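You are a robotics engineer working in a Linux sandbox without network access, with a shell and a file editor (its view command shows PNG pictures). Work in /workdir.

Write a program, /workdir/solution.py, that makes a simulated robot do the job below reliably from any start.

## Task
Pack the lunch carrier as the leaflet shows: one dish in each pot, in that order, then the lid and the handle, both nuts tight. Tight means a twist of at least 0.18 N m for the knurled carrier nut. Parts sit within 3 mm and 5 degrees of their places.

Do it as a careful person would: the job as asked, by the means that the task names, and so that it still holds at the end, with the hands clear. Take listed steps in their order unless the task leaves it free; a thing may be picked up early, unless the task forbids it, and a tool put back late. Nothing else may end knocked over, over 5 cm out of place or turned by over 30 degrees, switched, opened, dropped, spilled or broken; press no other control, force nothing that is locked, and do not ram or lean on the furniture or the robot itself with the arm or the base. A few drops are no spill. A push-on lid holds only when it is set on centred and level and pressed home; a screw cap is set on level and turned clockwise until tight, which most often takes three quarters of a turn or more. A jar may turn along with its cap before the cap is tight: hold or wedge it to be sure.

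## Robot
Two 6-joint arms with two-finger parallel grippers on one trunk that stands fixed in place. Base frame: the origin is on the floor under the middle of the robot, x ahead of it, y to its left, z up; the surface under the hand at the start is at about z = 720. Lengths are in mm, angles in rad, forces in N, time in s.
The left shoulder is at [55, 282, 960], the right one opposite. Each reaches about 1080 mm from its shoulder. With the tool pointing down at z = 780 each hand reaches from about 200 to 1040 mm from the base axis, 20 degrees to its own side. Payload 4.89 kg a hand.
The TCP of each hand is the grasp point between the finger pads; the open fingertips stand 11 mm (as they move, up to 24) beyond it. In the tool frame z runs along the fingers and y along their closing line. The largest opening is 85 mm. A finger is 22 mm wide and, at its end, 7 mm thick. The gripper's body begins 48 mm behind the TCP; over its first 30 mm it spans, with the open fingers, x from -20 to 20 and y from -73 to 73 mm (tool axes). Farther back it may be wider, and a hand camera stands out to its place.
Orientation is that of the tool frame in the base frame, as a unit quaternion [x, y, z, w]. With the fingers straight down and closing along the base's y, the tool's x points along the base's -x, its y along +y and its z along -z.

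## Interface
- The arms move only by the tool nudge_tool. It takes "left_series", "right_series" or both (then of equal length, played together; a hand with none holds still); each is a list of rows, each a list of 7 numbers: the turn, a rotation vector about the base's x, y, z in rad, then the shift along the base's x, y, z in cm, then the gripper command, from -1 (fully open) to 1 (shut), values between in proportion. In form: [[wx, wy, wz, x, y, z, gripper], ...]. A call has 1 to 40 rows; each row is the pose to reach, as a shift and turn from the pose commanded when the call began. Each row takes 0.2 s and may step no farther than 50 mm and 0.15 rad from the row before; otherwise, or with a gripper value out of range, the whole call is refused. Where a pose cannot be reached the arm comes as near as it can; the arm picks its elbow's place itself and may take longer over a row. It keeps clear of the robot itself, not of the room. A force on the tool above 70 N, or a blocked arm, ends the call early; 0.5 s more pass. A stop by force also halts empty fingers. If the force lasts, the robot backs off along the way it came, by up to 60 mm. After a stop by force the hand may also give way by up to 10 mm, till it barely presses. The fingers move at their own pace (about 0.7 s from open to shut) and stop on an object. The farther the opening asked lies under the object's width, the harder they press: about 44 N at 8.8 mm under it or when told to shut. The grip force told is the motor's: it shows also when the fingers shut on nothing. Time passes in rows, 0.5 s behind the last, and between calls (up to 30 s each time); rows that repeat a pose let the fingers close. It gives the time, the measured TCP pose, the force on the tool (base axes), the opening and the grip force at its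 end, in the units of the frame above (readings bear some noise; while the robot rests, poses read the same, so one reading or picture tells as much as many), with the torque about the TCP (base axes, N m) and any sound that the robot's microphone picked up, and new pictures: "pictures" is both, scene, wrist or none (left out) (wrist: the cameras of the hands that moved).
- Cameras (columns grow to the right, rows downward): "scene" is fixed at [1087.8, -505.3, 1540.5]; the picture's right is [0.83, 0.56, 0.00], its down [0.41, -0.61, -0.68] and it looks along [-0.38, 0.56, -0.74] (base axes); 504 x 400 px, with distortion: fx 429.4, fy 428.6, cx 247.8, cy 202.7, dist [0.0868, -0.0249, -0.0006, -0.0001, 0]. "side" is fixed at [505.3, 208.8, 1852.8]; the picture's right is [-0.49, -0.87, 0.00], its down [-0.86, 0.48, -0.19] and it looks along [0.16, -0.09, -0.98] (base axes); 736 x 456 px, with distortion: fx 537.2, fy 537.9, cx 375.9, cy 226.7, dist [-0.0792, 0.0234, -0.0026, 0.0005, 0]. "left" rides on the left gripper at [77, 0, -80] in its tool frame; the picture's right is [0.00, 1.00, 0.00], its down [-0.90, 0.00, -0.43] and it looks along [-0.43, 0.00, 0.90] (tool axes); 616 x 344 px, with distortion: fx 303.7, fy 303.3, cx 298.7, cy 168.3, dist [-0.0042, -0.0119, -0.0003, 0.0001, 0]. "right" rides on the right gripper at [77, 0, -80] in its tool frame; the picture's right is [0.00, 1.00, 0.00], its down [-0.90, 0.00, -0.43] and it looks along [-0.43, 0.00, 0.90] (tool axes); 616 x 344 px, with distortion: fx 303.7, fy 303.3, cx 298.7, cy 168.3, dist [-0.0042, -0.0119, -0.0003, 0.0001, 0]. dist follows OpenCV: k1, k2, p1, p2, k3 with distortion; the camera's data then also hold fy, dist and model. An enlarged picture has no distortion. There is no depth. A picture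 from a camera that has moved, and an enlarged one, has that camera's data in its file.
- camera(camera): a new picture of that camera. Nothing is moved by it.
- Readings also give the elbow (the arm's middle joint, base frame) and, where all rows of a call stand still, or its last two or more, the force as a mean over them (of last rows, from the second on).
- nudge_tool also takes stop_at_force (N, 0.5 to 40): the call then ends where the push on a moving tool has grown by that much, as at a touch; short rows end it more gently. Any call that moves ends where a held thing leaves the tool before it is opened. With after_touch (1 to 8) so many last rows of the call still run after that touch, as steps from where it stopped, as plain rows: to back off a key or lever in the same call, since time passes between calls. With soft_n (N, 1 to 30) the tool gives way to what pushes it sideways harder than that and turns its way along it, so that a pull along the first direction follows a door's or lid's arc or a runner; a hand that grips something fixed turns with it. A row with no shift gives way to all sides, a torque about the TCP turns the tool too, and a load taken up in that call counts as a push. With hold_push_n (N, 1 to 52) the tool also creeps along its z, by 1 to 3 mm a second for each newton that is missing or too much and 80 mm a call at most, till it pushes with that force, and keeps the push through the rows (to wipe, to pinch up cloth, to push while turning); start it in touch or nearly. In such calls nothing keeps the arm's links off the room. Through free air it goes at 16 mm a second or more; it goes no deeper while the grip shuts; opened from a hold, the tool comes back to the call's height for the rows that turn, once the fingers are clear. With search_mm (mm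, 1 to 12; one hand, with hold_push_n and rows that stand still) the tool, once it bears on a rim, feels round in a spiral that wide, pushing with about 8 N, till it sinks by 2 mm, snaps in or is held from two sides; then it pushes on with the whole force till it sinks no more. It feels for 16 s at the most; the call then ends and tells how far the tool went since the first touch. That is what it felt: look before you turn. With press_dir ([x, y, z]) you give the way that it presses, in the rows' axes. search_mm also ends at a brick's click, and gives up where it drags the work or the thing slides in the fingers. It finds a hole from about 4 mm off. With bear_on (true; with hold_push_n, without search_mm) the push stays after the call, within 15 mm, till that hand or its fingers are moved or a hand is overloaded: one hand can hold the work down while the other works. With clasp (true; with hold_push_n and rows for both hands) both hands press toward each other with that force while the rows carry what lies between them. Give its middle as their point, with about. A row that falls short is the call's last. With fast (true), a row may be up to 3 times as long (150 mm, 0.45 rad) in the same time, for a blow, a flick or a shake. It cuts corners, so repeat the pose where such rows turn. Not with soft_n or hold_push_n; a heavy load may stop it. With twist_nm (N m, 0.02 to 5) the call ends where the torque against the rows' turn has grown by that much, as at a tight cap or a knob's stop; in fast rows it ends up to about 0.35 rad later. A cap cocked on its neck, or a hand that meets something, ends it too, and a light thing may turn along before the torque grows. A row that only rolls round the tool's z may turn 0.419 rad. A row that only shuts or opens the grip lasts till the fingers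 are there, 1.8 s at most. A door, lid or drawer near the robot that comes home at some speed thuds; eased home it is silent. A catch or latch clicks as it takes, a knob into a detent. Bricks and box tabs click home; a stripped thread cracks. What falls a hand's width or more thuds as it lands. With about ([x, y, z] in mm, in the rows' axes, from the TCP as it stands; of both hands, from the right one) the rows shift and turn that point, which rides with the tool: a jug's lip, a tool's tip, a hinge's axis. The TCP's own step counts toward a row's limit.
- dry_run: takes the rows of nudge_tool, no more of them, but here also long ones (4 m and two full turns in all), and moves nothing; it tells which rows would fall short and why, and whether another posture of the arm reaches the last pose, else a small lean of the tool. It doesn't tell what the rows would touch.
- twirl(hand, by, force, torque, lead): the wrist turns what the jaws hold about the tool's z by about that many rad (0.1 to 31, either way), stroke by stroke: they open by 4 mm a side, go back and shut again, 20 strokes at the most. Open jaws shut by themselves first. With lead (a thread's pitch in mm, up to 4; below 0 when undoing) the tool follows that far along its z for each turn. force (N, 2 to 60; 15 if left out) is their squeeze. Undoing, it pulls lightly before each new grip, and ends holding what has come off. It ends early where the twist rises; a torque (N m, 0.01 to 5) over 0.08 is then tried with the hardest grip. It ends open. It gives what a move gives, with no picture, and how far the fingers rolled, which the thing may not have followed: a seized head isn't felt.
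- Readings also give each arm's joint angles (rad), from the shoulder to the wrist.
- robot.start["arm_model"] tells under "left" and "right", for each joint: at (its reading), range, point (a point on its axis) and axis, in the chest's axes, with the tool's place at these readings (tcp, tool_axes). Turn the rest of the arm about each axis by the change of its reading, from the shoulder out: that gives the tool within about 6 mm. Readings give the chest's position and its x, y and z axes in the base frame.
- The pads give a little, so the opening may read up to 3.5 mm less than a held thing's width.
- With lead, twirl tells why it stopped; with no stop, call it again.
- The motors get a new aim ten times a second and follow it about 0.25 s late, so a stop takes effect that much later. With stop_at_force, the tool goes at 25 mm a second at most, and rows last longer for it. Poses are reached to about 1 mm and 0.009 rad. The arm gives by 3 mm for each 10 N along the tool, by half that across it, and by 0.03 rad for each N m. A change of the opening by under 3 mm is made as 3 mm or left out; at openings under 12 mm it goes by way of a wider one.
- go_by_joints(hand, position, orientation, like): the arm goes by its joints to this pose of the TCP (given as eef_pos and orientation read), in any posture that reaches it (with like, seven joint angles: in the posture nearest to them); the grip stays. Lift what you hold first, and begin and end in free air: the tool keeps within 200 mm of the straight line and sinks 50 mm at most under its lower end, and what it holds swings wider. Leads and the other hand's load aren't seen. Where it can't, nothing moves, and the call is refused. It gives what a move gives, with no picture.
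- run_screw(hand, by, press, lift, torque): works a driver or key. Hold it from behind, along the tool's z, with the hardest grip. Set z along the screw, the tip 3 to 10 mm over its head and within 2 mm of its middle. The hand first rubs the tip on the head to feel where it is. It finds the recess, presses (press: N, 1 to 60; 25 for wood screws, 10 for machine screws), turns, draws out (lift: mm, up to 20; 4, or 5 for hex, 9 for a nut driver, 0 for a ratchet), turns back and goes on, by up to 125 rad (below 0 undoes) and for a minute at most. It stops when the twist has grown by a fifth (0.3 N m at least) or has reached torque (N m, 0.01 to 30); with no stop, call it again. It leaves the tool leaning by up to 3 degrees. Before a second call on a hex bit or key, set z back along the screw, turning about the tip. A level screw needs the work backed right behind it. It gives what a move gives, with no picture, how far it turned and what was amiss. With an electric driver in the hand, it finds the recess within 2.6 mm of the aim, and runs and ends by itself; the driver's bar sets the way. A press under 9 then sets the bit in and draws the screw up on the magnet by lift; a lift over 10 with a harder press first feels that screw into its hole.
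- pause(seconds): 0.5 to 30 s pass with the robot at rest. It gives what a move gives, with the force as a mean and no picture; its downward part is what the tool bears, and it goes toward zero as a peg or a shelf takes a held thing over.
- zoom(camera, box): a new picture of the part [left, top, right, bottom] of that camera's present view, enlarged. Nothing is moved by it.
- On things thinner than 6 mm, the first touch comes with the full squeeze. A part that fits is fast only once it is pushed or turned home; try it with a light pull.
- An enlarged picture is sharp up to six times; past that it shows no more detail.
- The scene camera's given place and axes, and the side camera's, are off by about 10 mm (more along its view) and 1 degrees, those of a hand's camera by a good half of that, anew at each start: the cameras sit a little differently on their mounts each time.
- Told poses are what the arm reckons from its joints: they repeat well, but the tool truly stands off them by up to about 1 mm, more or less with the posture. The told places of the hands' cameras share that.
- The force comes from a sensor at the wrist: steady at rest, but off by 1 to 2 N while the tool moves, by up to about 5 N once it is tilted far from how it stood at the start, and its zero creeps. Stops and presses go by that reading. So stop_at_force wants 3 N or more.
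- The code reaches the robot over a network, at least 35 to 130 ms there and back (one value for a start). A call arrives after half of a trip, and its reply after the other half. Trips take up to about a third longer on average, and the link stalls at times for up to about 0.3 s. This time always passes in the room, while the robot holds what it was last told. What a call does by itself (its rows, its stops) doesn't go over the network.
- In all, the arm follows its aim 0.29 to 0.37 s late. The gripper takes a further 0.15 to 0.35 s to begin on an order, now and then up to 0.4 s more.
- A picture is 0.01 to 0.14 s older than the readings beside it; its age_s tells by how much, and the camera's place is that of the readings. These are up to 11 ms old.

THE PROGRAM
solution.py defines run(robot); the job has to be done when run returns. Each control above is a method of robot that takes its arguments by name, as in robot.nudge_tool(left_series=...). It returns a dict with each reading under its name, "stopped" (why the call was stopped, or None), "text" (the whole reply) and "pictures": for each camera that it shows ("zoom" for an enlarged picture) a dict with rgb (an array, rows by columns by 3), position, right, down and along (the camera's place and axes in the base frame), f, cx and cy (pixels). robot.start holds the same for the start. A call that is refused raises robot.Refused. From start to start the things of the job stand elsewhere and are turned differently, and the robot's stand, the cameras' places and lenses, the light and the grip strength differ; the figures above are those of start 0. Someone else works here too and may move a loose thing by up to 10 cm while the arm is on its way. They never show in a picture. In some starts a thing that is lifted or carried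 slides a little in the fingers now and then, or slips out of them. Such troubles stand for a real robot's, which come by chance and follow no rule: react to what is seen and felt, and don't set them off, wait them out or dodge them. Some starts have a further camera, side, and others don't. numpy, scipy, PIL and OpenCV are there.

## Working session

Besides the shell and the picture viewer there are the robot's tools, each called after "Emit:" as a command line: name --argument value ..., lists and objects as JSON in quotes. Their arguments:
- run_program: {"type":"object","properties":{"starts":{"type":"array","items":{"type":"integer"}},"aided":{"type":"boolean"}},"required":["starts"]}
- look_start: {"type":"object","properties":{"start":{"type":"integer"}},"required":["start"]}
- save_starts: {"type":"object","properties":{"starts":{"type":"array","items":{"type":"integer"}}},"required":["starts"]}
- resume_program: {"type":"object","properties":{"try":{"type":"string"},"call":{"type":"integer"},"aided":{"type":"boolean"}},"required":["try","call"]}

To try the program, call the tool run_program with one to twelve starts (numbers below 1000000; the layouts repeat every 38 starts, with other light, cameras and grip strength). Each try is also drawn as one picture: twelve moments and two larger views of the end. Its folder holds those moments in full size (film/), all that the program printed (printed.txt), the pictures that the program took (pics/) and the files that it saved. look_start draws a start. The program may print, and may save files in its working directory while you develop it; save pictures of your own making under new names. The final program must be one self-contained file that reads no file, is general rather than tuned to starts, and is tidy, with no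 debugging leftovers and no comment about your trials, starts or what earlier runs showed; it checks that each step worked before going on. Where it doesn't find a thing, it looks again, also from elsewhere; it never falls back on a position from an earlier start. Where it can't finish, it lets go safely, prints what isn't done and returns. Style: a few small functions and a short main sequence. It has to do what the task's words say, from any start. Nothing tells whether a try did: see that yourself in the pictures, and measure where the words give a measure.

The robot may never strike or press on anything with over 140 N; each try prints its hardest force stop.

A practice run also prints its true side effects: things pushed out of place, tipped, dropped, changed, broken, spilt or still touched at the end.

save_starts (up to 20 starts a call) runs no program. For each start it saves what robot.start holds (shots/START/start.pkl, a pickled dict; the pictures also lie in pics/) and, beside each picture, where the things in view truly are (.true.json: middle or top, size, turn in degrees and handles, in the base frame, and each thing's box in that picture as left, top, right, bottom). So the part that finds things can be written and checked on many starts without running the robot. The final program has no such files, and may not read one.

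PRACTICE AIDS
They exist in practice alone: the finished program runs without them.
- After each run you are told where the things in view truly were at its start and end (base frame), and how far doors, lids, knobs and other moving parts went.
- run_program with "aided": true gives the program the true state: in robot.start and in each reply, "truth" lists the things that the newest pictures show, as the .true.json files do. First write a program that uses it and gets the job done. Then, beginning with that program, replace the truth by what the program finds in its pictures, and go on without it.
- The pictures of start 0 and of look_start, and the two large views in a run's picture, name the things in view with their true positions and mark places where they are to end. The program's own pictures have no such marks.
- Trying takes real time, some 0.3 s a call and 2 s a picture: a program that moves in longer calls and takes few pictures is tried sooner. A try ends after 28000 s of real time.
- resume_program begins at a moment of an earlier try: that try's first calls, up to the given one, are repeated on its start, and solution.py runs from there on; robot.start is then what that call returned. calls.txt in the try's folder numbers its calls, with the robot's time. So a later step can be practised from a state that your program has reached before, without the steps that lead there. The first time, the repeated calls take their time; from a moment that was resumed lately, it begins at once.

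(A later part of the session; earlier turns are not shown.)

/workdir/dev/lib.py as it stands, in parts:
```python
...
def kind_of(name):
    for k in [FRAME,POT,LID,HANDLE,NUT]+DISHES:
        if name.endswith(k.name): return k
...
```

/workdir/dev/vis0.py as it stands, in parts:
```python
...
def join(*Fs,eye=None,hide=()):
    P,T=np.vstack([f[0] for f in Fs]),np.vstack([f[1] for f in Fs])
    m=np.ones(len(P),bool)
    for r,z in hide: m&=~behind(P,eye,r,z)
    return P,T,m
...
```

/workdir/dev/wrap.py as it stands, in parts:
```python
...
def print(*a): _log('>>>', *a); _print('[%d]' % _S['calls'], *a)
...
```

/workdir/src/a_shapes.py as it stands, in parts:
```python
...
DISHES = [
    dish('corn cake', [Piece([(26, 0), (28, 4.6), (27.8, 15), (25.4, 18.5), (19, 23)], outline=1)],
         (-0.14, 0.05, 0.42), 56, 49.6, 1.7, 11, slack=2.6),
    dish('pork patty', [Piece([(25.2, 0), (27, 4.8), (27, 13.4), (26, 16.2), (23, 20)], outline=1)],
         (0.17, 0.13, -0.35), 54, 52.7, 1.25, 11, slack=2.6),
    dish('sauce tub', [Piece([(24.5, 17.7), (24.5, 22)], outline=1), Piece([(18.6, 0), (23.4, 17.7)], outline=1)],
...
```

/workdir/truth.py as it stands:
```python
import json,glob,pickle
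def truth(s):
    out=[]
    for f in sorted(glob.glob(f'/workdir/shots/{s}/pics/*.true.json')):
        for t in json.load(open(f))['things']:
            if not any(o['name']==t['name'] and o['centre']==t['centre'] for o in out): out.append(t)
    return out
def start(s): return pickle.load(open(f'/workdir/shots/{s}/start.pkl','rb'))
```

```bash
cd /workdir && cat dev/wrap.py dev/build.py dev/xbase.py dev/t32.py dev/lib.py; ls runs | tail -30; df -h . | tail -1
```

```text
# ================= development wrapper =================
import pickle as _pickle, time as _time, sys as _sys
np.set_printoptions(precision=2, suppress=True, linewidth=200)
_S = dict(clock=0, calls=0, pics=0, truth=[], log=[], table=None)
_F = open('log.txt', 'w'); _print = print
def _log(*a): _print('[%4d %5.0f p%d]' % (_S['calls'], _S['clock'], _S['pics']), *a, file=_F); _F.flush()
def print(*a): _log('>>>', *a); _print('[%d]' % _S['calls'], *a)
class _Spy:
    def __init__(s, r): s._r = r; s.start = r.start; s.Refused = r.Refused
    def __getattr__(s, n):
        def call(**kw):
            r = getattr(s._r, n)(**kw); _S['calls'] += 1; _S['clock'] = r.get('clock', _S['clock']); _S['last'] = r
            if r.get('pictures'): _S['pics'] += 1; _S['truth'] = r.get('truth', [])
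            extra = [l for l in r['text'].split('\n') if l and not l.startswith(('left_', 'right_', 'chest', 'clock', 'left j', 'right j', 'stopped'))] if n == 'nudge_tool' else []
            if r.get('stopped') or extra:
                side = 'left' if 'left_series' in kw else 'right'
                _log('   stop', side, (r.get('stopped') or '')[:60], r[side + '_eef_pos'], r[side + '_wrist_force'], r[side + '_grip_width'], str(extra)[:150])
            return r
        return call
def _err(kind, T):
    c = apply(T, kind.middle); ts = [t for t in _S['truth'] if t['name'].endswith(kind.name)]
    s = '%s yaw %.1f tilt %.1f' % (T[:3, 3].round(1), math.degrees(math.atan2(T[1, 0], T[0, 0])), math.degrees(tilt(T)))
    if not ts: return s
    t = min(ts, key=lambda t: norm(c - t['centre']))
    return s + ' ERR %s yaw %.1f tilt %.1f' % ((c - t['centre']).round(1), (math.degrees(math.atan2(T[1, 0], T[0, 0])) - t['yaw'] + 90) % 180 - 90 if kind.eared else 0, math.degrees(tilt(T)) - t['tilt'])
_View = View.__init__
def _vi(s, picture, hand):
    _View(s, picture, hand); s.n = _S['calls']
    _S.setdefault('pix', {})[s.n] = dict(picture, rgb=cv2.imencode('.png', picture['rgb'])[1], side=hand.side, T=hand.T, width=hand.width)
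View.__init__ = _vi
def _keep(tag, kind, views, T0, T, score):
    _S['log'].append(dict(tag=tag, kind=kind.name, views=[(v.n, v.hand.mount, v.hidden_by) for v in views], T0=T0, T=T, score=score, truth=_S['truth']))
_recognise = recognise
def recognise(kind, views, guess, *a):
    t0 = _time.process_time(); T, score = _recognise(kind, views, guess, *a); _keep('rec', kind, views, guess, T, score)
    _log(' see', kind.name, views[0].hand.side, 'match %.2f' % score, _err(kind, T), '%.1fs' % (_time.process_time() - t0)); return T, score
_cal = Hand.calibrate
def _calibrate(s, kind, foot):
    ok = _cal(s, kind, foot); _log('calibrate', s.side, kind.name, foot, ok, s.mount[:3, 3], np.degrees(rotvec(s.mount))); return ok
Hand.calibrate = _calibrate
_pinch = Hand.pinch
def _pi(s, grip, force):
    n = _S['calls']; _pinch(s, grip, force); _log('   pinch', grip.width, 'opening %.1f' % s.opening, 'width', s.width, 'force', s.force, 'calls', _S['calls'] - n)
Hand.pinch = _pi
_plausible = plausible
def plausible(kind, views, T):
    ok = _plausible(kind, views, T)
    if not ok: _log('   implausible', kind.name)
    return ok
_plan = plan
def plan(table, part, goals, *a):
    t0 = _time.process_time(); c = _plan(table, part, goals, *a)
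    _log('PLAN', part.kind.name, len(goals), c and (c[0].side, attitude(c[2] @ c[1]), attitude(c[3] @ c[1])), '%.1fs' % (_time.process_time() - t0)); return c
_match = match
def match(kind, views, T, *a):
    q = _match(kind, views, T, *a); who = _sys._getframe(1).f_code.co_name
    if who in ('held_pose', 'fit_carrier', 'calibrate', 'measure'):
        _keep(who, kind, views, T, T, q); _S.setdefault('q', []).append('%s %.2f' % (kind.name, q))
        if who in ('measure',): _log('  ', who, kind.name, '%.2f' % q, _err(kind, T))
    return q
_check_load = check_load
def check_load(table, hand, part):
    a, b = part.local, table.frame.T; _S['q'] = []
    try: _check_load(table, hand, part)
    finally: _log('   load', _S['q'][-2:], 'w', hand.width, hand.force, 'd', (part.local - a)[:3, 3], np.degrees(rotvec(inv(a) @ part.local)), 'frame d', (table.frame.T - b)[:2, 3], '|', _err(part.kind, part.T).split('ERR')[-1], '|', _err(FRAME, table.frame.T).split('ERR')[-1])
_release = release
def release(hand, onto=None):
    part = hand.load; _log('   release', part.kind.name, (inv(onto.T) @ part.T)[:3, 3] if onto else part.T[:3, 3], 'gf', _S['last'].get(hand.side + '_grip_force')); _release(hand, onto)
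def _state(table):
    idx = {id(p): i for i, p in enumerate(table.parts)}
    return dict(parts=[(p.local, idx.get(id(p.on))) for p in table.parts], pots=[idx[id(p)] for p in table.pots], nuts=[idx[id(p)] for p in table.nuts],
                hands=[(h.mount, h.wood, h.opening) for h in table.hands], flat=table.flat_places)
_pack = pack
def pack(table, part, seat):
    if part.on is table.frame and _RESUME: part.seat = seat; return
    _S.setdefault('states', {})[_S['calls']] = _state(table); _log('PACK', part.kind.name); _pack(table, part, seat); _S['states'][_S['calls']] = _state(table)
_tighten = Turner.tighten; _twist = Turner.twist
def _tw(s, a):
    m = _twist(s, a); _S['tw'].append(m); return m
def _ti(s):
    _S['tw'] = []
    try: _tighten(s)
    finally: _log('tighten', s.hand.side, 'strokes', getattr(s, 'n', 0), ' '.join('%.2f' % (m - _S['tw'][0]) for m in _S['tw'][1:]), s.tight)
    if s.tight: print('tight', s.hand.side, getattr(s, 'n', 0), '%.2f' % (max(_S['tw']) - _S['tw'][0]))
    s.n = getattr(s, 'n', 0) + (len(_S['tw']) - 1) / 25
_down = Turner.run_down
def _rd(s): _down(s); s.n = getattr(s, 'n', 0) + 1
Turner.twist, Turner.tighten, Turner.run_down = _tw, _ti, _rd
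_measure = Table.measure
def _me(s, part, views):
    T, q = _measure(s, part, views)
    if s.mark(part) is not part: _log('   carrier %.2f' % q, _err(FRAME, T))
    return T, q
Table.measure = _me
_turn_nuts = turn_nuts
def turn_nuts(table):
    _S.setdefault('states', {})[_S['calls']] = _state(table); _log('TURN'); _turn_nuts(table)
_fasten = fasten
def fasten(table):
    _S.setdefault('states', {})[_S['calls']] = _state(table); _log('FASTEN'); _fasten(table); _log('nuts', [n.local[:3, 3] for n in table.nuts])
_stock = Table.take_stock
def _take_stock(table):
    _S['table'] = table
    if not _RESUME: return _stock(table)
    st = _pickle.loads(_RESUME)
    for p, (local, on) in zip(table.parts, st['parts']): p.local, p.on = (None if local is None else np.array(local)), None if on is None else table.parts[on]
    table.pots, table.nuts = [table.parts[i] for i in st['pots']], [table.parts[i] for i in st['nuts']]
    for h, (m, w, o) in zip(table.hands, st['hands']): h.mount, h.wood, h.opening = np.array(m), np.array(w), o
    feet = table.flat_places = [np.array(T) if np.ndim(T) == 1 else np.array(T)[:3, 3] for T in st['flat']]
    if len(feet) < 10: table.flat_places = feet + [place for ends in combinations(feet, 2) for place in np.linspace(*ends, 7)[1:-1]]
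Table.take_stock = _take_stock
_run = run
def run(robot):
    if _RESUME:
        for k, v in _pickle.loads(_START).items(): robot.start.setdefault(k, v)
        if 'left' not in (robot.start.get('pictures') or {}) or 'right' not in robot.start['pictures']:
            robot.start['pictures'] = {s: robot.camera(camera=s)['pictures'][s] for s in ('left', 'right')}
    try: _run(_Spy(robot))
    finally:
        print('END %.0f s' % _S['clock']); _pickle.dump({k: _S.get(k) for k in ('log', 'pix', 'states')}, open('log.pkl', 'wb'))
"""build.py [dev [RUN CALL]] : concatenates src into solution.py"""
import sys,glob,pickle,numpy as np
s=''.join(open(f).read() for f in sorted(glob.glob('/workdir/src/*.py')))
if len(sys.argv)>1:
    s+=open('/workdir/dev/wrap.py').read(); res=st=None
    def plain(x):
        if isinstance(x,np.ndarray): return x.tolist()
        if isinstance(x,dict): return {k:plain(v) for k,v in x.items()}
        if isinstance(x,(list,tuple)): return [plain(v) for v in x]
        return x
    if len(sys.argv)>3:
        res=pickle.dumps(plain(pickle.load(open(f'/workdir/runs/{sys.argv[2]}/log.pkl','rb'))['states'][int(sys.argv[3])]))
        s0=pickle.load(open('/workdir/shots/0/start.pkl','rb')); st=pickle.dumps({k:s0[k] for k in('arm_model','chest position')})
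    s+=f'_RESUME={res!r}\n_START={st!r}\n'
    if len(sys.argv)>4: s+=open(sys.argv[4]).read()
open('/workdir/solution.py','w').write(s); compile(s,'solution.py','exec'); print(len(s.split('\n')),'lines')

def strain_of(kind, view, T, across):
    p = np.zeros(4); R = turned(math.atan2(across[1], across[0]) - heading(T))
    def M(p): return pose((p[0], p[1], 0)) @ T @ R @ np.diag([1 + p[2] / kind.grip.width, 1 + p[3] / kind.grip.width, 1, 1])
    res = []
    for d in (0, -2.5, -5, -7.5):
      for dy in (0, 1.5, -1.5):
        p = np.array([*(dy * across[:2]), d, 0.])
        for reach in (8, 5, 4, 3, 2) if kind is not DISHES[3] else (5, 4, 3, 2):
            pts, px, nn, w = trace(kind, M(p), view); off, st = nearest_edges(kind, view, px, nn, reach)
            tg, w = px + off[:, None] * nn, np.sqrt(w * np.minimum(st / .08, 1))
            p = least_squares(lambda q: w * np.sum((view.project(apply(M(q), pts)) - tg) * nn, 1), p, loss='soft_l1').x
        res.append((match(kind, [view], M(p), 1.2), p))
    return max(res, key=lambda r: r[0])[1]
class Lab:
    def __init__(s, robot, index, side, place):
        s.robot = robot; s.table = Table(robot); s.table.take_stock(); s.hand = s.table.hands[side == 'right']; s.side = side
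        s.part = s.table.dishes[index]; s.kind = s.part.kind; s.at = s.hand.T; s.hand.opening = s.hand.width
        if place is not None: s.part.T = pose(place); s.zero = 0; s.zero = s.dent(); print('zero', s.zero)
    def dent(s):
        v = s.hand.look(s.part.points); p = strain_of(s.kind, v, s.part.T, s.hand.T[:3, 1])
        s.part.T = pose((p[0], p[1], 0)) @ s.part.T
        return round(-p[2] - s.zero, 1)
    def forces(s, n=4):
        f = []
        for _ in range(n): s.hand.read(s.robot.pause(seconds=0.5)); f.append(s.hand.force)
        return np.mean(f)
    def goto(s, index, lean=0):
        hand, table = s.hand, s.table; s.part = part = table.dishes[index]; s.kind = kind = part.kind
        hand.grip(kind.grip.wide); hand.go(raised(hand.T, 40), step=10); hand.go(hand.aloft(hand.T)); hand.grip(85)
        table.see(part, hand); part.T = part.T @ turned(-heading(part.T)); s.at = part.T @ kind.grip.pose(0, 0, lean, Y)
        hand.grip(kind.grip.wide); hand.travel(raised(s.at, 40)); hand.go(s.at, step=4, touch=4); s.zero = 0; s.zero = s.dent()
        print(kind.name, part.T[:3, 3], 'tilt', tilt(part.T), 'zero', s.zero, 'stretch', hand.stretch(s.at))
    def wedge(s, gap, hs, limit=5, at=None):
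        hand, robot = s.hand, s.robot; at = s.at if at is None else at; W = s.kind.grip.width
        hand.go(raised(at, hs[0] + 3), step=5); hand.play([(hand.T, gap)] * 4); f0 = np.array(robot.pause(seconds=0.5)[s.side + '_wrist_force']); out = []
        for h in hs:
            st = hand.play([(raised(at, h), gap)] * 3); r = robot.pause(seconds=0.5); hand.read(r); f = r[s.side + '_wrist_force'] - f0
            out.append('%.1f:%.1f/%.1f%s' % (h, f[2], hand.force, '!' if st else ''))
            if f[2] > limit: break
        print('wedge', gap, hand.width, ' '.join(out))
    def shake(s):
        hand = s.hand; at = hand.T; out = [s.forces()]
        hand.go(raised(at, 15), step=5); out.append(s.forces(2))
        for d in ((0, 0, 60), (-160, 0, 60), (-160, 0, 220), (-160, 0, 60), (0, 0, 60), (0, 0, 15)):
            if hand.force > 0.15: hand.go(pose(d) @ at)
        out.append(s.forces()); print('   shake', np.round(out, 1), 'slide', s.slide())
        if out[-1] < 0.2: hand.grip(s.kind.grip.wide)
        hand.go(at, step=2, touch=4)
    def slide(s):
        part = s.part; T0 = part.T; v = s.hand.look(); guess = s.hand.T @ inv(s.at) @ T0
        T = fit(s.kind, [v], align(s.kind, [v], guess, 24), free=(0, 0, 0, 1, 1, 1)); e = v.eye[:3, 3]; m = apply(guess, s.kind.middle)
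        return (e + unit(apply(T, s.kind.middle) - e) * norm(m - e) - m).round(1)
    def off(s):
        s.hand.play([(s.hand.T, s.kind.grip.wide)] * 4); s.hand.go(s.at, step=3); print('   dent', s.dent(), s.part.T[:3, 3])
    def trials(s, seqs, count, floor=8):
        hand, W0 = s.hand, s.kind.grip.width; W = W0; res = {}
        for k in range(count):
            name = list(seqs)[k % len(seqs)]; flags = ''
            for w in seqs[name]: flags += '!' if hand.play([(s.at, W + w)] * 3) else ''
            f = s.forces(3); w = hand.width - W
            hand.play([(s.at, W0 + 14)] * 4); out = '%.1f/%.1f%s' % (-w, f, flags)
            if flags or f < 1.5:
                d = s.dent()
                if d - (W0 - W) > 0.5: out += '(%.1f)' % (d - (W0 - W)); W = W0 - d
            res.setdefault(name, []).append(out)
            if W < W0 - floor: break
        for name in res: print(name, ' '.join(res[name]))
        print('W', W)
    def centre(s):
        hand, W = s.hand, s.kind.grip.width
        hand.play([(s.at, W + 4)] * 3); hand.play([(s.at, W - 0.3)] * 3); hand.play([(s.at, W + 8)] * 3)
        across = s.at[:3, 1]; s.part.T = pose(across * ((s.at - s.part.T)[:3, 3] @ across)) @ s.part.T
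    def scissor(s, gap, beta, top, out_by=1, deep=4, limit=6.5):
        hand, robot = s.hand, s.robot; R = s.kind.grip.width / 2; c = math.sqrt(R * R - gap * gap / 4); F = s.part.T
        xm = math.copysign(c + out_by - 11 * math.cos(beta), beta); b = abs(beta)
        def P(zm, be=beta, pivot=None):
            T = pose((xm, 0, zm)) @ turned(beta, Y) @ DOWN @ pose(-fingertip(gap) * Z)
            return F @ pose(top * Z) @ turned(be - beta, Y) @ pose(-top * Z) @ T
        z0 = top + 3 + 11 * math.sin(b); z1 = deep + 11 * math.sin(b)
        hand.go(raised(s.at, 26), step=8); hand.go(P(z0 + 4), step=8); hand.play([(hand.T, gap)] * 4); f0 = np.array(robot.pause(seconds=0.5)[s.side + '_wrist_force']); out = []
        def step(T, tag):
            st = hand.play([(T, gap)] * 3); r = robot.pause(seconds=0.5); hand.read(r); f = r[s.side + '_wrist_force'] - f0
            out.append('%s:%.1f/%.1f%s' % (tag, f[2], hand.force, '!' if st else '')); return f[2] > limit
        for zm in np.arange(z0 - 4, z1 - 0.1, -1.8):
            if step(P(zm), '%.0f' % (zm + abs(xm) * math.tan(b))): break
        else:
            for be in np.linspace(beta, 0, 7)[1:]: step(P(zm, be), 'r%.1f' % be)
            T = P(zm, 0); tipz = (inv(F) @ T)[2, 3] - fingertip(gap)
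            for d in np.linspace(0, tipz - 5, 4)[1:]: step(raised(T, -d), 'd%.0f' % (tipz - d))
        print('scissor', gap, beta, hand.width, ' '.join(out))
    def quick(s, seqs, count, floor=7):
        hand, W0 = s.hand, s.kind.grip.width; W = W0; res = {}
        for k in range(count):
            name = list(seqs)[k % len(seqs)]; flags = ''
            for w in seqs[name]: flags += '!' if hand.play([(s.at, W + w)] * 2) else ''
            f = s.forces(2); w = hand.width - W; out = '%.1f/%.1f%s' % (-w, f, flags)
            if flags or f < 1.5 or k == count - 1:
                hand.play([(s.at, W0 + 14)] * 4); d = s.dent()
                if d - (W0 - W) > 0.5: out += '(%.1f)' % (d - (W0 - W)); W = W0 - d
            res.setdefault(name, []).append(out)
            if W < W0 - floor: break
        for name in res: print(name, ' '.join(res[name]))
        print('W', W)
    def height(s, local):
        kind, T, view = s.kind, s.hand.T @ local, s.hand.look(apply(s.hand.T @ local, s.kind.points), 14)
        def M(p): return pose((0, p[0], p[1])) @ T @ np.diag([1, 1 + p[2] / kind.grip.width, 1, 1])
        res = []
        for dz in (0, -4, -8):
            p = np.array([0, dz, s.hand.width - kind.grip.width])
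            for reach in (5, 4, 3, 2):
                pts, px, nn, w = trace(kind, M(p), view); off, st = nearest_edges(kind, view, px, nn, reach)
                tg, w = px + off[:, None] * nn, np.sqrt(w * np.minimum(st / .08, 1))
                p = least_squares(lambda q: w * np.sum((view.project(apply(M(q), pts)) - tg) * nn, 1), p, loss='soft_l1').x
            res.append((match(kind, [view], M(p), 1.2), p))
        return max(res, key=lambda r: r[0])[1][1]
    def carry(s, tag):
        hand, at = s.hand, s.hand.T; local = inv(at) @ s.part.T; f0 = s.forces(4); w = hand.width; z = [s.height(local)]; f = []
        hand.play([(raised(at, h), hand.opening) for h in (4, 8, 12, 12, 12)]); z.append(s.height(local)); f.append(s.forces(2))
        if f[-1] > 0.2:
            for d in ((0, 0, 60), (-160, 0, 60), (-160, 0, 220), (-160, 0, 60), (0, 0, 60), (0, 0, 12)):
                try: hand.go(pose(d) @ at)
                except Trouble: pass
            f.append(s.forces(4)); z.append(s.height(local))
        if f[-1] < 0.2: hand.grip(s.kind.grip.wide)
        hand.go(at, step=2, touch=4); hand.play([(hand.T, s.kind.grip.wide)] * 4); hand.go(s.at, step=3)
        print(s.kind.name, tag, 'w %.1f F %.2f' % (w, f0), np.round(f, 2), 'slide', np.round(np.array(z[1:]) - z[0], 1), 'dent', s.dent(), s.part.T[:2, 3])
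        return f[-1] > 0.2 or len(f) == 1
from lib import *
names=sys.argv[1].split(',')
for run in sorted(glob.glob('/workdir/runs/020_*')):
    st=pickle.load(open(run+'/log.pkl','rb'))['states']
    if not st: continue
    woods=dict(zip(('left','right'),[h[1] for h in list(st.values())[0]['hands']])); out=[]
    for e in loadlog(run.split('/')[-1]):
        k=e['K']
        if e['tag']!='rec' or e['t'] is None or k.name[:3] not in names: continue
        old=norm(apply(e['T'],k.middle)-e['t']['centre'])
        if k is NUT and old>30: continue
        vs=e['get']()
        for v in vs: v.hand.wood=woods[v.hand.side]
        T,q=recognise(k,vs,e['T0'],0.85 if len(vs)==2 else 0.7); err=norm(apply(T,k.middle)-e['t']['centre'])
        if err>2.5 or q<.75 or abs(math.degrees(tilt(T))-e['t']['tilt'])>6:
            print(run[-3:],e['n'],k.name[:4],len(vs),'old %.2f %.1f'%(e['score'],old),'new %.2f %.1f'%(q,err),'tilt %.0f/%.0f'%(math.degrees(tilt(T)),e['t']['tilt']),plausible(k,vs,T),flush=True)
        else: out.append(err)
    print(run[-3:],'fine',len(out),'max %.1f'%max(out,default=0),flush=True)
import sys,glob,pickle,time,os
os.environ.setdefault('OMP_NUM_THREADS','1'); os.environ.setdefault('OPENBLAS_NUM_THREADS','1')
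sys.path.insert(0,'/workdir')
for f in sorted(glob.glob('/workdir/src/*.py')): exec(compile(open(f).read(),f,'exec'))
from truth import truth
np.set_printoptions(precision=2,suppress=True,linewidth=200)
class FakeHand:
    def __init__(s): s.mount=np.eye(4); s.wood=np.zeros(3)
def kind_of(name):
    for k in [FRAME,POT,LID,HANDLE,NUT]+DISHES:
        if name.endswith(k.name): return k
def tpose(t): return pose([*t['centre'][:2],t['centre'][2]-t['size'][2]/2],Z*math.radians(t['yaw']))
def load6(run):
    hands={'left':FakeHand(),'right':FakeHand()}; out=[]
    for e in pickle.load(open(run+'/log.pkl','rb')):
        pic=dict(e['pic']); pic['rgb']=cv2.imdecode(pic['rgb'],1)
        if e['tag']=='pair':
            k=norm(np.array(e['t']['centre'])-pic['position'])/pic['f']/float(os.environ.get('MMPX',0.42))
            if k<1:
                pic['rgb']=cv2.resize(pic['rgb'],None,fx=k,fy=k,interpolation=cv2.INTER_AREA); pic['f']*=k; pic['cx']=(pic['cx']+.5)*k-.5; pic['cy']=(pic['cy']+.5)*k-.5
        h=hands[e['side']]; h.T=np.eye(4); h.T[:3,:3]=e['R']; h.T[:3,3]=e['p']; h.width=e['w']
        v=View(pic,h); v.rgb=pic['rgb']; v.tag,v.t,v.side=e['tag'],e['t'],e['side']; out.append(v)
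    return out
def draw(kind,T,v,scale=1,im=None):
    if im is None: im=cv2.resize(v.rgb,None,fx=scale,fy=scale,interpolation=cv2.INTER_CUBIC)
    for p in trace(kind,T,v)[1]: cv2.circle(im,tuple(np.round(((p+.5)*scale-.5)*16).astype(int)),12,(255,0,255),-1,cv2.LINE_AA,4)
    return im
def tile(ims,out,cols=3):
    h=max(i.shape[0] for i in ims); w=max(i.shape[1] for i in ims)
    W=np.zeros((h*((len(ims)+cols-1)//cols),w*cols,3),np.uint8)
    for k,i in enumerate(ims): W[h*(k//cols):h*(k//cols)+i.shape[0],w*(k%cols):w*(k%cols)+i.shape[1]]=i
    if os.path.exists(out): os.remove(out)
    cv2.imwrite(out,W[...,::-1])
def loadlog(run):
    L=pickle.load(open('/workdir/runs/'+run+'/log.pkl','rb')); cache={}
    def view(n,mount,hidden):
        pic=dict(L['pix'][n]); pic['rgb']=cv2.imdecode(pic['rgb'],1)
        h=FakeHand(); h.T,h.width,h.mount,h.side=pic['T'],pic['width'],mount,pic['side']
        v=View(pic,h); v.rgb=pic['rgb']; v.hidden_by=hidden; v.n=n; return v
    for e in L['log']:
        e['get']=lambda e=e:[view(*x) for x in e['views']]; e['run']=run; e['K']=kind_of(e['kind']); e['n']=e['views'][-1][0]
        ts=[t for t in e['truth'] if t['name'].endswith(e['kind'])]
        e['t']=min(ts,key=lambda t:norm(apply(e['T'],e['K'].middle)-t['centre'])) if ts else None
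    return L['log']
def crop(kind,T,v,size=400,marks=True,pad=1.35):
    p=v.project(apply(T,kind.points)); c=(p.max(0)+p.min(0))/2; r=(p.max(0)-p.min(0)).max()/2*pad; k=size/2/r
    im=cv2.warpAffine(v.rgb,np.array([[k,0,size/2-k*c[0]],[0,k,size/2-k*c[1]]]),(size,size),flags=cv2.INTER_CUBIC)
    if marks:
        for q in trace(kind,T,v)[1]: cv2.circle(im,tuple(np.round(((q-c)*k+size/2)*16).astype(int)),20,(255,0,255),-1,cv2.LINE_AA,4)
    return im
023_start149
024_start149
025_start149
026_start149
027_start149
028_start149
029_start149
030_start71
030_start73
031_start71
032_start191
032_start193
032_start194
032_start195
032_start196
032_start197
032_start198
032_start206
032_start208
032_start215
032_start221
032_start222
033_start191
034_start191
035_start191
036_start191
037_start196
038_start196
039_start196
040_start196
/dev/vda        252G  6.0G   76G   8% /
```

```bash
cd /workdir && PYTHONPATH=dev:$PYTHONPATH python - <<'E'
from lib import *
import json
print(sorted(int(x) for x in os.listdir('shots')))
for s in range(38):
    try: t=truth(s)
    except Exception as e: print(s,e); continue
    out=[]
    for x in t:
        k=kind_of(x['name'])
        if k in DISHES: out.append('%s (%4.0f,%4.0f,%3.0f) t%2.0f'%(k.name[:4],*x['centre'],x['tilt']))
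    print(s,' | '.join(sorted(out)))
E
cat truth.py
```

```text
[0, 1, 2, 3, 4, 5, 6, 7, 8, 9, 10, 11, 12, 13, 14, 15, 16, 17, 18, 19, 20, 21, 22, 23, 24, 25, 26, 27, 28, 29, 30, 31, 32, 33, 34, 35, 36, 37, 38, 57, 76, 95]
0 corn ( 707,-240,744) t 0 | flan ( 597,-304,742) t 6 | pork ( 765,-319,745) t 0 | sauc ( 603,-225,744) t 9
1 corn ( 612,-414,740) t 0 | flan ( 728,-312,744) t 0 | pork ( 745,-406,745) t 0 | sauc ( 807,-286,745) t 0
2 corn ( 686,-326,742) t 6 | flan ( 694,-406,743) t 7 | pork ( 864,-145,741) t 0 | sauc ( 779,-330,745) t 0
3 corn ( 802,-191,744) t 0 | flan ( 624,-252,742) t 6 | pork ( 794, -68,741) t 0 | sauc ( 772,-290,745) t 0
4 corn ( 812,-395,744) t 0 | flan ( 723,-428,744) t 0 | pork ( 613,-421,741) t 0 | sauc ( 655,-308,745) t 0
5 corn ( 633,-432,744) t 0 | flan ( 548,-352,736) t19 | pork ( 752,-305,745) t 0 | sauc ( 660,-350,745) t 0
6 corn ( 685,-342,742) t 5 | flan ( 745,-433,744) t 0 | pork ( 849,-455,739) t25 | sauc ( 858,-175,741) t 0
7 corn ( 619,-303,741) t 3 | flan ( 707,-344,744) t 0 | pork ( 793,-345,745) t 0 | sauc ( 824,-248,745) t 0
8 corn ( 812,-152,743) t 8 | flan ( 566,-174,740) t 0 | pork ( 702,-209,745) t 0 | sauc ( 608,-277,745) t 0
9 corn ( 698,-376,744) t 0 | flan ( 585,-320,740) t 0 | pork ( 760,-112,741) t 0 | sauc ( 729,-287,745) t 0
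10 corn ( 757,-195,740) t 0 | flan ( 571,-418,740) t 0 | pork ( 594,-317,744) t 7 | sauc ( 677,-345,745) t 0
11 corn ( 837,-247,744) t 0 | flan ( 640,-374,740) t 0 | pork ( 783,-376,745) t 0 | sauc ( 665,-259,745) t 0
12 corn ( 797,-367,744) t 0 | flan ( 615,-368,740) t 0 | pork ( 715,-436,745) t 0 | sauc ( 589, -38,738) t24
13 corn ( 782,-449,744) t 0 | flan ( 771,-340,744) t 0 | pork ( 605,-382,741) t 0 | sauc ( 796,-217,741) t 0
14 corn ( 831,-175,740) t 0 | flan ( 680,-314,742) t 6 | pork ( 784,-310,745) t 0 | sauc ( 660,-426,741) t 0
15 corn ( 838,-267,744) t 0 | flan ( 707,-380,744) t 0 | pork ( 799,-371,745) t 0 | sauc ( 661,-281,741) t 0
16 corn ( 785,-299,738) t22 | flan ( 613,-220,737) t20 | pork ( 698,-156,745) t 0 | sauc ( 665,-305,738) t24
17 corn ( 646,-270,738) t21 | flan ( 681,-358,742) t 7 | pork ( 818,-390,745) t 0 | sauc ( 784,-268,745) t 0
18 corn ( 749,-243,744) t 0 | flan ( 628,-365,744) t 0 | pork ( 755,-347,745) t 0 | sauc ( 599,-244,744) t10
19 corn ( 734,-320,741) t 4 | flan ( 875,-444,744) t 0 | pork ( 731,-438,741) t 0 | sauc ( 869,-325,745) t 0
20 corn ( 751,-253,744) t 0 | flan ( 632,-382,744) t 0 | pork ( 749,-343,745) t 0 | sauc ( 599,-241,745) t12
21 corn ( 795,-355,744) t 0 | flan ( 643,-498,739) t30 | pork ( 763,-473,745) t 0 | sauc ( 609,-392,741) t 0
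22 corn ( 810,-223,744) t 0 | flan ( 652,-347,744) t 0 | pork ( 752,-326,745) t 0 | sauc ( 630,-194,743) t 7
23 corn ( 814,-327,744) t 0 | flan ( 660,-478,744) t 0 | pork ( 797,-425,745) t 0 | sauc ( 637,-354,744) t 9
24 corn ( 677,-349,740) t 0 | flan ( 802,-298,744) t 0 | pork ( 855,-397,745) t 0 | sauc ( 916,-301,744) t 8
25 corn ( 838,-208,744) t 0 | flan ( 844,-111,740) t 0 | pork ( 841,-325,745) t 0 | sauc ( 651,-314,737) t21
26 corn ( 589,-338,740) t 0 | flan ( 669,-366,744) t 0 | pork ( 758,-385,745) t 0 | sauc ( 678,-284,745) t 0
27 corn ( 690,-368,744) t10 | flan ( 861,-332,744) t 0 | pork ( 924,-237,741) t 0 | sauc ( 659,-285,741) t 0
28 corn ( 895,-297,744) t 0 | flan ( 749,-450,739) t29 | pork ( 842,-415,745) t 0 | sauc ( 834,-137,741) t 0
29 corn ( 820,-280,742) t 6 | flan ( 759,-431,744) t 0 | pork ( 551,-375,738) t21 | sauc ( 671,-319,745) t 0
30 corn ( 839,-289,744) t 0 | flan ( 708,-379,744) t 0 | pork ( 822,-458,738) t22 | sauc ( 750,-290,745) t 0
31 corn ( 701,-257,744) t 0 | flan ( 557,-305,740) t 0 | pork ( 721,-345,745) t 0 | sauc ( 626,-418,741) t72
32 corn ( 808,-220,740) t 0 | flan ( 745,-396,744) t 0 | pork ( 799,-311,745) t 0 | sauc ( 655,-300,744) t 9
33 corn ( 905,-184,739) t23 | flan ( 668,-289,744) t 0 | pork ( 807,-204,745) t 0 | sauc ( 598,-202,737) t22
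34 corn ( 823,-198,744) t 0 | flan ( 718,-210,744) t 0 | pork ( 647,-354,738) t20 | sauc ( 616,-207,737) t21
35 corn ( 884,-236,744) t 0 | flan ( 762,-407,737) t23 | pork ( 848,-372,745) t 0 | sauc ( 657,-270,741) t 0
36 corn ( 730,-335,738) t21 | flan ( 641,-270,742) t 6 | pork ( 730,-249,745) t 0 | sauc ( 796,-155,745) t 0
37 corn ( 796,-278,744) t 0 | flan ( 704,-396,744) t 0 | pork ( 610,-370,741) t 0 | sauc ( 636,-288,744) t 9
import json,glob,pickle
def truth(s):
    out=[]
    for f in sorted(glob.glob(f'/workdir/shots/{s}/pics/*.true.json')):
        for t in json.load(open(f))['things']:
            if not any(o['name']==t['name'] and o['centre']==t['centre'] for o in out): out.append(t)
    return out
def start(s): return pickle.load(open(f'/workdir/shots/{s}/start.pkl','rb'))
```

```bash
cd /workdir && for r in runs/032_* runs/030_*; do echo == $r; grep -hE "pinch|>>>|PLAN (corn|pork|sauce|flan)" $r/log.txt | sed -e 's/  */ /g' | cut -c1-130 | head -24; done | head -230
```

```text
== runs/032_start191
[ 139 217 p55] PLAN corn cake 1 ('right', array([-0., -0., 0.]), array([-0. , -0. , -0.5])) 1.6s
[ 161 257 p60] pinch 56 opening 49.6 width 49.3 force 2.2 calls 7
[ 220 352 p75] PLAN pork patty 1 ('right', array([-0., 0., 0.]), array([-0. , 0. , -0.5])) 1.2s
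[ 290 462 p80] pinch 54 opening 47.7 width 48.0 force 1.6 calls 55
[ 311 493 p85] PLAN pork patty 1 None 1.0s
[ 311 493 p85] PLAN pork patty 6 ('left', array([-0.02, 0.07, 0.55]), array([-0.4 , 0.69, 0.52])) 1.8s
[ 320 512 p88] >>> Trying again: the pork patty has shifted.
[ 332 530 p92] PLAN pork patty 1 None 0.9s
[ 332 530 p92] PLAN pork patty 6 ('left', array([0.02, 0.1 , 0.6 ]), array([-0.4 , 0.69, 0.52])) 1.3s
[ 368 590 p95] pinch 54 opening 50.7 width 50.9 force 2.4 calls 25
[ 386 618 p99] PLAN pork patty 1 ('left', array([-0. , 0. , 0.52]), array([-0. , -0. , -0.49])) 3.4s
[ 394 632 p103] >>> Trying again: the pork patty has shifted.
[ 404 649 p107] PLAN pork patty 1 ('left', array([-0.33, 0.12, -1.05]), array([ 0. , -0. , 0.54])) 2.8s
[ 412 662 p111] >>> Trying again: the pork patty has shifted.
[ 422 690 p115] PLAN pork patty 1 ('left', array([-0.33, 0.11, 0.52]), array([-0. , -0. , -1.03])) 2.7s
[ 436 713 p120] >>> Trying again: the fingers met something beside the pork patty.
[ 449 736 p124] PLAN pork patty 1 ('left', array([-0. , 0. , -0.79]), array([-0. , -0. , 0.54])) 2.5s
[ 513 832 p129] pinch 54 opening 48.2 width 48.3 force 1.2 calls 50
[ 534 862 p134] PLAN pork patty 1 None 1.0s
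[ 534 862 p134] PLAN pork patty 6 ('left', array([-0. , 0.05, -0.51]), array([ 0.16, 0.58, -0.26])) 2.4s
[ 541 876 p136] >>> Trying again: the left arm fell short.
[ 543 879 p136] >>> Trying again: the left arm fell short.
[ 556 902 p140] PLAN pork patty 1 None 0.9s
[ 556 902 p140] PLAN pork patty 6 ('right', array([ 0.01, 0.01, -0.49]), array([ 0.8 , 0. , -1.57])) 1.7s
== runs/032_start193
[ 141 234 p55] PLAN corn cake 1 ('right', array([-0. , -0.1, 0. ]), array([ 0.07, -0.07, 0.78])) 1.7s
[ 163 271 p60] pinch 56 opening 49.6 width 49.6 force 3.3 calls 7
[ 222 377 p75] PLAN pork patty 1 ('left', array([0., 0., 0.]), array([-0. , -0. , 0.52])) 2.2s
[ 246 412 p80] pinch 54 opening 52.2 width 51.1 force 3.9 calls 10
[ 285 488 p90] >>> Trying again: the pot slipped out of the fingers.
[ 318 562 p105] >>> Trying again: the pot was not where it had been.
[ 363 640 p119] PLAN sauce tub 1 ('right', array([-0. , -0.2, 0. ]), array([ 0.14, -0.14, 0.79])) 1.0s
[ 388 691 p124] pinch 49 opening 46.7 width 47.2 force 2.0 calls 10
[ 448 815 p139] PLAN flan 1 ('left', array([-0. , -0.12, -0. ]), array([-0. , -0. , -0.01])) 1.4s
[ 469 866 p144] pinch 54 opening 47.0 width 47.5 force 2.9 calls 7
[1102 2068 p199] >>> tight right 40.0 0.33
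[1126 2110 p199] >>> tight left 41.0 0.46
[1136 2122 p203] >>> The carrier is packed, and both nuts are tight.
[1144 2139 p203] >>> END 2139 s
== runs/032_start194
[ 154 242 p61] PLAN corn cake 1 ('right', array([-0., 0., 0.]), array([-0. , 0. , 0.49])) 1.7s
[ 190 301 p66] pinch 56 opening 48.6 width 47.3 force 1.9 calls 21
[ 211 331 p71] PLAN corn cake 1 None 0.9s
[ 211 331 p71] PLAN corn cake 6 ('right', array([ 0.05, 0.05, -0.55]), array([ 0.58, 0.16, -1.31])) 1.2s
[ 235 367 p74] pinch 56 opening 49.1 width 47.6 force 1.7 calls 14
[ 253 397 p78] PLAN corn cake 1 ('left', array([-0.16, 0.11, -1.04]), array([0. , 0. , 0.49])) 2.5s
[ 266 421 p83] >>> Trying again: the corn cake has shifted.
[ 279 443 p87] PLAN corn cake 1 ('left', array([-0.18, 0.14, -1.04]), array([ 0. , -0. , 0.49])) 2.4s
[ 291 462 p92] >>> Trying again: the corn cake has shifted.
[ 304 483 p96] PLAN corn cake 1 ('left', array([-0.25, 0.32, -1.04]), array([-0. , -0. , -0.56])) 1.9s
[ 332 528 p101] pinch 56 opening 49.1 width 47.3 force 1.9 calls 14
[ 353 559 p106] PLAN corn cake 1 ('right', array([-0. , -0. , 0.49]), array([-0. , 0. , -0.82])) 1.7s
[ 368 583 p111] >>> Trying again: the fingers met something beside the corn cake.
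[ 379 595 p115] PLAN corn cake 1 None 1.7s
[ 379 595 p115] PLAN corn cake 6 None 1.8s
[ 379 595 p115] >>> Trying again: no way to grasp the corn cake.
[ 387 606 p119] PLAN corn cake 1 ('left', array([-0. , -0. , -1.6]), array([ 0. , -0. , 2.06])) 2.0s
[ 400 629 p124] >>> Trying again: the corn cake has shifted.
[ 412 646 p128] PLAN corn cake 1 None 1.9s
[ 412 646 p128] PLAN corn cake 6 None 1.8s
[ 412 646 p128] >>> Trying again: no way to grasp the corn cake.
[ 420 658 p132] PLAN corn cake 1 None 1.8s
[ 420 658 p132] PLAN corn cake 6 None 1.7s
[ 420 658 p132] >>> Trying again: no way to grasp the corn cake.
== runs/032_start195
[ 146 232 p57] PLAN corn cake 1 ('right', array([-0. , -0. , 0.79]), array([ 0. , -0. , 0.52])) 1.3s
[ 168 268 p62] pinch 56 opening 49.6 width 49.1 force 2.1 calls 7
[ 228 368 p77] PLAN pork patty 1 ('right', array([-0., 0., -0.]), array([-0. , 0. , -0.52])) 1.7s
[ 258 416 p82] pinch 54 opening 51.7 width 51.6 force 1.5 calls 15
[ 317 509 p97] PLAN sauce tub 1 ('right', array([ 0., 0., -0.]), array([ 0. , 0. , -0.52])) 2.2s
[ 337 543 p102] pinch 49 opening 47.2 width 47.5 force 3.1 calls 5
[ 396 635 p117] PLAN flan 1 ('left', array([-0. , -0.35, 0. ]), array([ 0., -0., 0.])) 1.5s
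[ 403 646 p120] >>> Trying again: the left arm fell short.
[ 412 661 p124] PLAN flan 1 ('right', array([-0.01, -0.35, -0. ]), array([-0. , -0. , 0.79])) 1.8s
[ 433 696 p129] pinch 54 opening 47.0 width 46.7 force 2.9 calls 7
[1111 1948 p184] >>> tight left 41.0 0.32
[1124 1972 p184] >>> tight right 41.0 0.44
[1134 1984 p188] >>> The carrier is packed, and both nuts are tight.
[1142 2000 p188] >>> END 2000 s
== runs/032_start196
[ 137 215 p53] PLAN corn cake 1 ('right', array([-0. , -0.1, 0. ]), array([ 0.07, -0.07, 0.78])) 2.0s
[ 159 252 p58] pinch 56 opening 49.6 width 48.9 force 2.0 calls 7
[ 260 409 p79] PLAN pork patty 1 ('right', array([ 0.46, -0.05, -0.55]), array([ 0.07, -0.07, 0.78])) 0.7s
[ 290 466 p84] pinch 54 opening 51.7 width 51.6 force 1.4 calls 15
[ 295 473 p84] >>> Trying again: the pork patty slipped out of the fingers.
[ 307 489 p88] PLAN pork patty 1 ('right', array([ 0.51, 0. , -1.32]), array([ 0.07, -0.07, 0.78])) 0.8s
[ 346 549 p93] pinch 54 opening 50.7 width 50.7 force 2.5 calls 25
[ 404 643 p108] PLAN sauce tub 1 ('right', array([-0. , -0.1, 0. ]), array([ 0.07, -0.07, 0.77])) 1.4s
[ 424 675 p113] pinch 49 opening 47.2 width 48.0 force 2.8 calls 5
[ 497 796 p130] PLAN flan 1 ('right', array([ 0. , -0.1, -0. ]), array([-0. , -0.1 , -0.02])) 0.6s
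[ 554 888 p135] pinch 54 opening 44.5 width 44.4 force 1.4 calls 42
[ 575 917 p140] PLAN flan 1 ('right', array([ 0. , -0.13, -0.01]), array([-0. , -0.1 , -0.01])) 0.9s
[ 589 937 p145] >>> Trying again: the fingers met something beside the flan.
[ 600 950 p149] PLAN flan 1 ('right', array([ 0.02, -0.1 , 0.25]), array([ 0.02, -0.1 , 0.25])) 0.9s
[ 628 992 p154] pinch 54 opening 46.5 width 44.4 force 2.3 calls 14
[ 632 997 p154] >>> Trying again: the flan slipped out of the fingers.
[ 759 1184 p207] >>> The job is not done: the flan is not to be found.
[ 760 1189 p207] >>> END 1189 s
== runs/032_start197
[ 121 180 p49] >>> Trying again: the pot slipped out of the fingers.
[ 133 195 p53] PLAN corn cake 1 ('right', array([-0., -0., 0.]), array([ 0. , -0. , 0.49])) 2.3s
[ 155 232 p58] pinch 56 opening 49.6 width 49.6 force 2.5 calls 7
[ 214 324 p73] PLAN pork patty 1 ('right', array([-0., 0., 0.]), array([ 0. , -0. , 0.49])) 1.0s
[ 239 363 p78] pinch 54 opening 52.2 width 51.8 force 1.7 calls 10
[ 298 456 p93] PLAN sauce tub 1 ('right', array([ 0. , -0.1, -0. ]), array([ 0.07, -0.07, 0.75])) 1.7s
[ 318 487 p98] pinch 49 opening 47.2 width 48.0 force 2.5 calls 5
[ 377 577 p113] PLAN flan 1 ('right', array([ 0. , -0.1, -0. ]), array([-0. , -0.1 , -0.03])) 0.9s
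[ 399 614 p118] pinch 54 opening 47.0 width 47.4 force 3.9 calls 7
[1063 1807 p173] >>> tight left 41.0 0.32
[1081 1837 p173] >>> tight right 41.0 0.43
[1091 1848 p177] >>> The carrier is packed, and both nuts are tight.
[1099 1865 p177] >>> END 1865 s
== runs/032_start198
[ 151 241 p59] PLAN corn cake 1 ('right', array([-0.01, 0.02, 0. ]), array([ 0.07, -0.07, 0.79])) 1.9s
[ 173 277 p64] pinch 56 opening 49.6 width 49.1 force 2.0 calls 7
[ 231 368 p79] PLAN pork patty 1 ('right', array([-0. , -0.1, 0. ]), array([ 0.07, -0.07, 0.79])) 2.8s
[ 261 416 p84] pinch 54 opening 51.7 width 52.1 force 1.7 calls 15
[ 320 507 p99] PLAN sauce tub 1 ('left', array([-0., 0., 0.]), array([ 0. , 0. , -0.52])) 1.6s
[ 339 534 p104] pinch 49 opening 47.2 width 47.5 force 3.7 calls 5
[ 397 620 p119] PLAN flan 1 ('left', array([ 0., -0., 0.]), array([0., 0., 0.])) 3.0s
[ 418 654 p124] pinch 54 opening 47.0 width 47.5 force 2.2 calls 7
[1068 1809 p179] >>> tight right 41.0 0.41
[1087 1843 p179] >>> tight left 42.0 0.41
[1097 1855 p183] >>> The carrier is packed, and both nuts are tight.
[1105 1871 p183] >>> END 1871 s
== runs/032_start206
[ 153 236 p61] PLAN corn cake 1 ('right', array([ 0.44, -0.06, -0.02]), array([ 0.07, -0.07, 0.81])) 0.9s
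[ 175 271 p66] pinch 56 opening 49.6 width 49.7 force 2.0 calls 7
[ 233 362 p81] PLAN pork patty 1 ('left', array([-0. , -0. , -1.05]), array([ 0. , 0. , -0.5])) 2.6s
[ 257 398 p86] pinch 54 opening 52.2 width 52.3 force 1.4 calls 10
[ 322 493 p102] PLAN sauce tub 1 ('right', array([ 0.28, -0.16, -0.82]), array([ 0.14, -0.14, 0.81])) 0.8s
[ 342 525 p107] pinch 49 opening 47.2 width 48.0 force 1.7 calls 5
[ 401 615 p122] PLAN flan 1 ('left', array([ 0.01, -0.37, -0. ]), array([ 0. , -0. , 0.03])) 1.5s
[ 422 657 p127] pinch 54 opening 47.0 width 47.5 force 2.4 calls 7
[1152 1993 p184] >>> tight left 42.0 0.30
[1197 2070 p184] >>> tight right 44.0 0.31
[1207 2082 p188] >>> The carrier is packed, and both nuts are tight.
[1215 2098 p188] >>> END 2098 s
== runs/032_start208
[ 142 228 p55] PLAN corn cake 1 ('right', array([-0., 0., 0.]), array([ 0. , -0. , -0.52])) 2.2s
[ 185 299 p60] pinch 56 opening 48.1 width 48.7 force 1.7 calls 28
[ 204 325 p61] >>> Trying again: the corn cake slipped out of the fingers.
[ 219 346 p65] PLAN corn cake 1 None 0.8s
[ 219 346 p65] PLAN corn cake 6 None 0.8s
[ 219 346 p65] >>> Trying again: no way to grasp the corn cake.
[ 227 355 p69] PLAN corn cake 1 None 0.7s
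[ 227 355 p69] PLAN corn cake 6 None 0.7s
[ 227 355 p69] >>> Trying again: no way to grasp the corn cake.
[ 235 364 p73] PLAN corn cake 1 None 0.7s
[ 235 364 p73] PLAN corn cake 6 None 0.7s
[ 235 364 p73] >>> Trying again: no way to grasp the corn cake.
[ 243 374 p77] PLAN corn cake 1 None 0.8s
[ 243 374 p77] PLAN corn cake 6 None 0.8s
[ 243 374 p77] >>> Trying again: no way to grasp the corn cake.
[ 251 383 p81] PLAN corn cake 1 None 0.7s
[ 251 383 p81] PLAN corn cake 6 None 0.8s
[ 251 383 p81] >>> Trying again: no way to grasp the corn cake.
[ 259 392 p85] PLAN corn cake 1 None 0.7s
[ 259 392 p85] PLAN corn cake 6 None 0.7s
[ 259 392 p85] >>> Trying again: no way to grasp the corn cake.
[ 267 401 p89] PLAN corn cake 1 None 0.7s
[ 267 401 p89] PLAN corn cake 6 None 0.7s
[ 267 401 p89] >>> Trying again: no way to grasp the corn cake.
== runs/032_start215
[ 137 214 p53] PLAN corn cake 1 ('right', array([-0. , -0.1, 0. ]), array([ 0.07, -0.07, 0.79])) 1.6s
[ 159 250 p58] pinch 56 opening 49.6 width 50.5 force 2.5 calls 7
[ 218 347 p73] PLAN pork patty 1 ('right', array([-0. , -0.1, 0. ]), array([ 0.07, -0.07, 0.79])) 0.7s
[ 253 404 p78] pinch 54 opening 51.2 width 51.5 force 1.9 calls 20
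[ 312 500 p93] PLAN sauce tub 1 ('left', array([-0.07, -0.39, -0.53]), array([-0.07, -0.07, -0.78])) 1.5s
[ 331 529 p98] pinch 49 opening 47.2 width 47.9 force 1.8 calls 5
[ 390 630 p113] PLAN flan 1 ('right', array([-0. , -0.2, 0. ]), array([ 0.05, -0.19, 0.27])) 1.8s
[ 412 667 p118] pinch 54 opening 47.0 width 47.9 force 2.8 calls 7
[1032 1811 p173] >>> tight right 41.0 0.51
[1061 1862 p173] >>> tight left 40.0 0.38
[1071 1874 p177] >>> The carrier is packed, and both nuts are tight.
[1079 1891 p177] >>> END 1891 s
== runs/032_start221
[ 137 211 p53] PLAN corn cake 1 ('right', array([-0., -0., -0.]), array([0. , 0. , 0.49])) 2.7s
[ 159 248 p58] pinch 56 opening 49.6 width 50.5 force 2.1 calls 7
[ 218 344 p73] PLAN pork patty 1 ('right', array([-0., -0., -0.]), array([ 0. , -0. , 0.49])) 1.3s
[ 248 393 p78] pinch 54 opening 51.7 width 52.1 force 1.3 calls 15
[ 310 490 p93] PLAN sauce tub 1 ('right', array([ 0.96, -0.01, -1.57]), array([ 0.25, -0.16, 1.01])) 0.4s
[ 330 526 p98] pinch 49 opening 47.2 width 47.5 force 2.8 calls 5
[ 389 621 p113] PLAN flan 1 ('right', array([ 0., -0., -0.]), array([ 0. , 0. , -0.04])) 1.9s
[ 411 660 p118] pinch 54 opening 47.0 width 47.9 force 2.1 calls 7
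[1123 1957 p173] >>> tight left 42.0 0.43
[1142 1990 p173] >>> tight right 42.0 0.37
[1152 2003 p177] >>> The carrier is packed, and both nuts are tight.
[1160 2019 p177] >>> END 2019 s
== runs/032_start222
[ 143 221 p55] PLAN corn cake 1 ('right', array([-0., 0., -0.]), array([ 0. , 0. , -0.5])) 2.1s
[ 165 257 p60] pinch 56 opening 49.6 width 49.2 force 3.1 calls 7
[ 224 347 p75] PLAN pork patty 1 ('right', array([-0., -0., 0.]), array([-0. , 0. , -0.5])) 1.7s
[ 249 386 p80] pinch 54 opening 52.2 width 52.0 force 1.5 calls 10
[ 308 475 p95] PLAN sauce tub 1 ('right', array([-0.02, -0.09, 0. ]), array([-0. , 0. , -0.5])) 2.3s
[ 328 508 p100] pinch 49 opening 47.2 width 48.4 force 3.6 calls 5
[ 387 597 p115] PLAN flan 1 ('right', array([ 0., -0., -0.]), array([0. , 0. , 0.03])) 0.7s
[ 409 633 p120] pinch 54 opening 47.0 width 47.2 force 2.8 calls 7
[ 557 854 p156] >>> Trying again: the nut has slipped.
[1128 1890 p188] >>> tight right 40.0 0.36
[1157 1940 p188] >>> tight left 41.0 0.48
[1167 1951 p192] >>> The carrier is packed, and both nuts are tight.
[1175 1967 p192] >>> END 1967 s
== runs/030_start71
[ 115 172 p48] >>> Trying again: the pot slipped out of the fingers.
[ 164 244 p62] PLAN corn cake 1 None 0.4s
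[ 164 244 p62] PLAN corn cake 6 ('right', array([-0. , 0.05, 0. ]), array([ 0.32, -0.32, 0.79])) 1.1s
[ 182 274 p65] pinch 56 opening 49.6 width 49.1 force 2.0 calls 7
[ 200 301 p69] PLAN corn cake 1 ('left', array([-0. , 0. , 1.04]), array([ 0. , 0. , -0.52])) 2.5s
[ 222 338 p74] pinch 56 opening 49.6 width 49.7 force 2.1 calls 7
[ 243 369 p79] PLAN corn cake 1 ('left', array([-0. , -0. , -0.52]), array([0. , 0. , 0.52])) 1.7s
[ 264 399 p84] pinch 56 opening 49.6 width 49.1 force 2.0 calls 7
[ 320 482 p99] PLAN pork patty 1 ('right', array([-0. , -0.1, 0. ]), array([ 0.07, -0.07, 0.79])) 1.6s
[ 350 529 p104] pinch 54 opening 51.7 width 52.0 force 1.8 calls 15
[ 409 632 p119] PLAN sauce tub 1 ('left', array([-0.01, -0.23, 0. ]), array([0. , 0. , 0.52])) 2.8s
[ 428 661 p124] pinch 49 opening 47.2 width 48.0 force 3.2 calls 5
[ 486 744 p139] PLAN flan 1 ('right', array([ 0. , -0.2, -0. ]), array([-0. , -0.2 , -0.01])) 1.1s
[ 508 780 p144] pinch 54 opening 47.0 width 46.8 force 2.0 calls 7
[ 791 1168 p214] >>> Trying again: the nut does not go home.
[1324 2158 p241] >>> tight right 41.0 0.41
[1338 2184 p241] >>> tight left 41.0 0.32
[1348 2197 p245] >>> The carrier is packed, and both nuts are tight.
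[1356 2213 p245] >>> END 2213 s
== runs/030_start73
[ 131 209 p53] >>> Trying again: the pot slipped out of the fingers.
[ 143 225 p57] PLAN corn cake 1 ('right', array([-0. , -0.1, 0. ]), array([ 0.07, -0.07, 0.8 ])) 1.1s
[ 165 259 p62] pinch 56 opening 49.6 width 50.4 force 2.1 calls 7
[ 224 351 p77] PLAN pork patty 1 ('right', array([-0. , -0.1, 0. ]), array([ 0.07, -0.07, 0.81])) 0.7s
[ 254 398 p82] pinch 54 opening 51.7 width 52.1 force 1.4 calls 15
```

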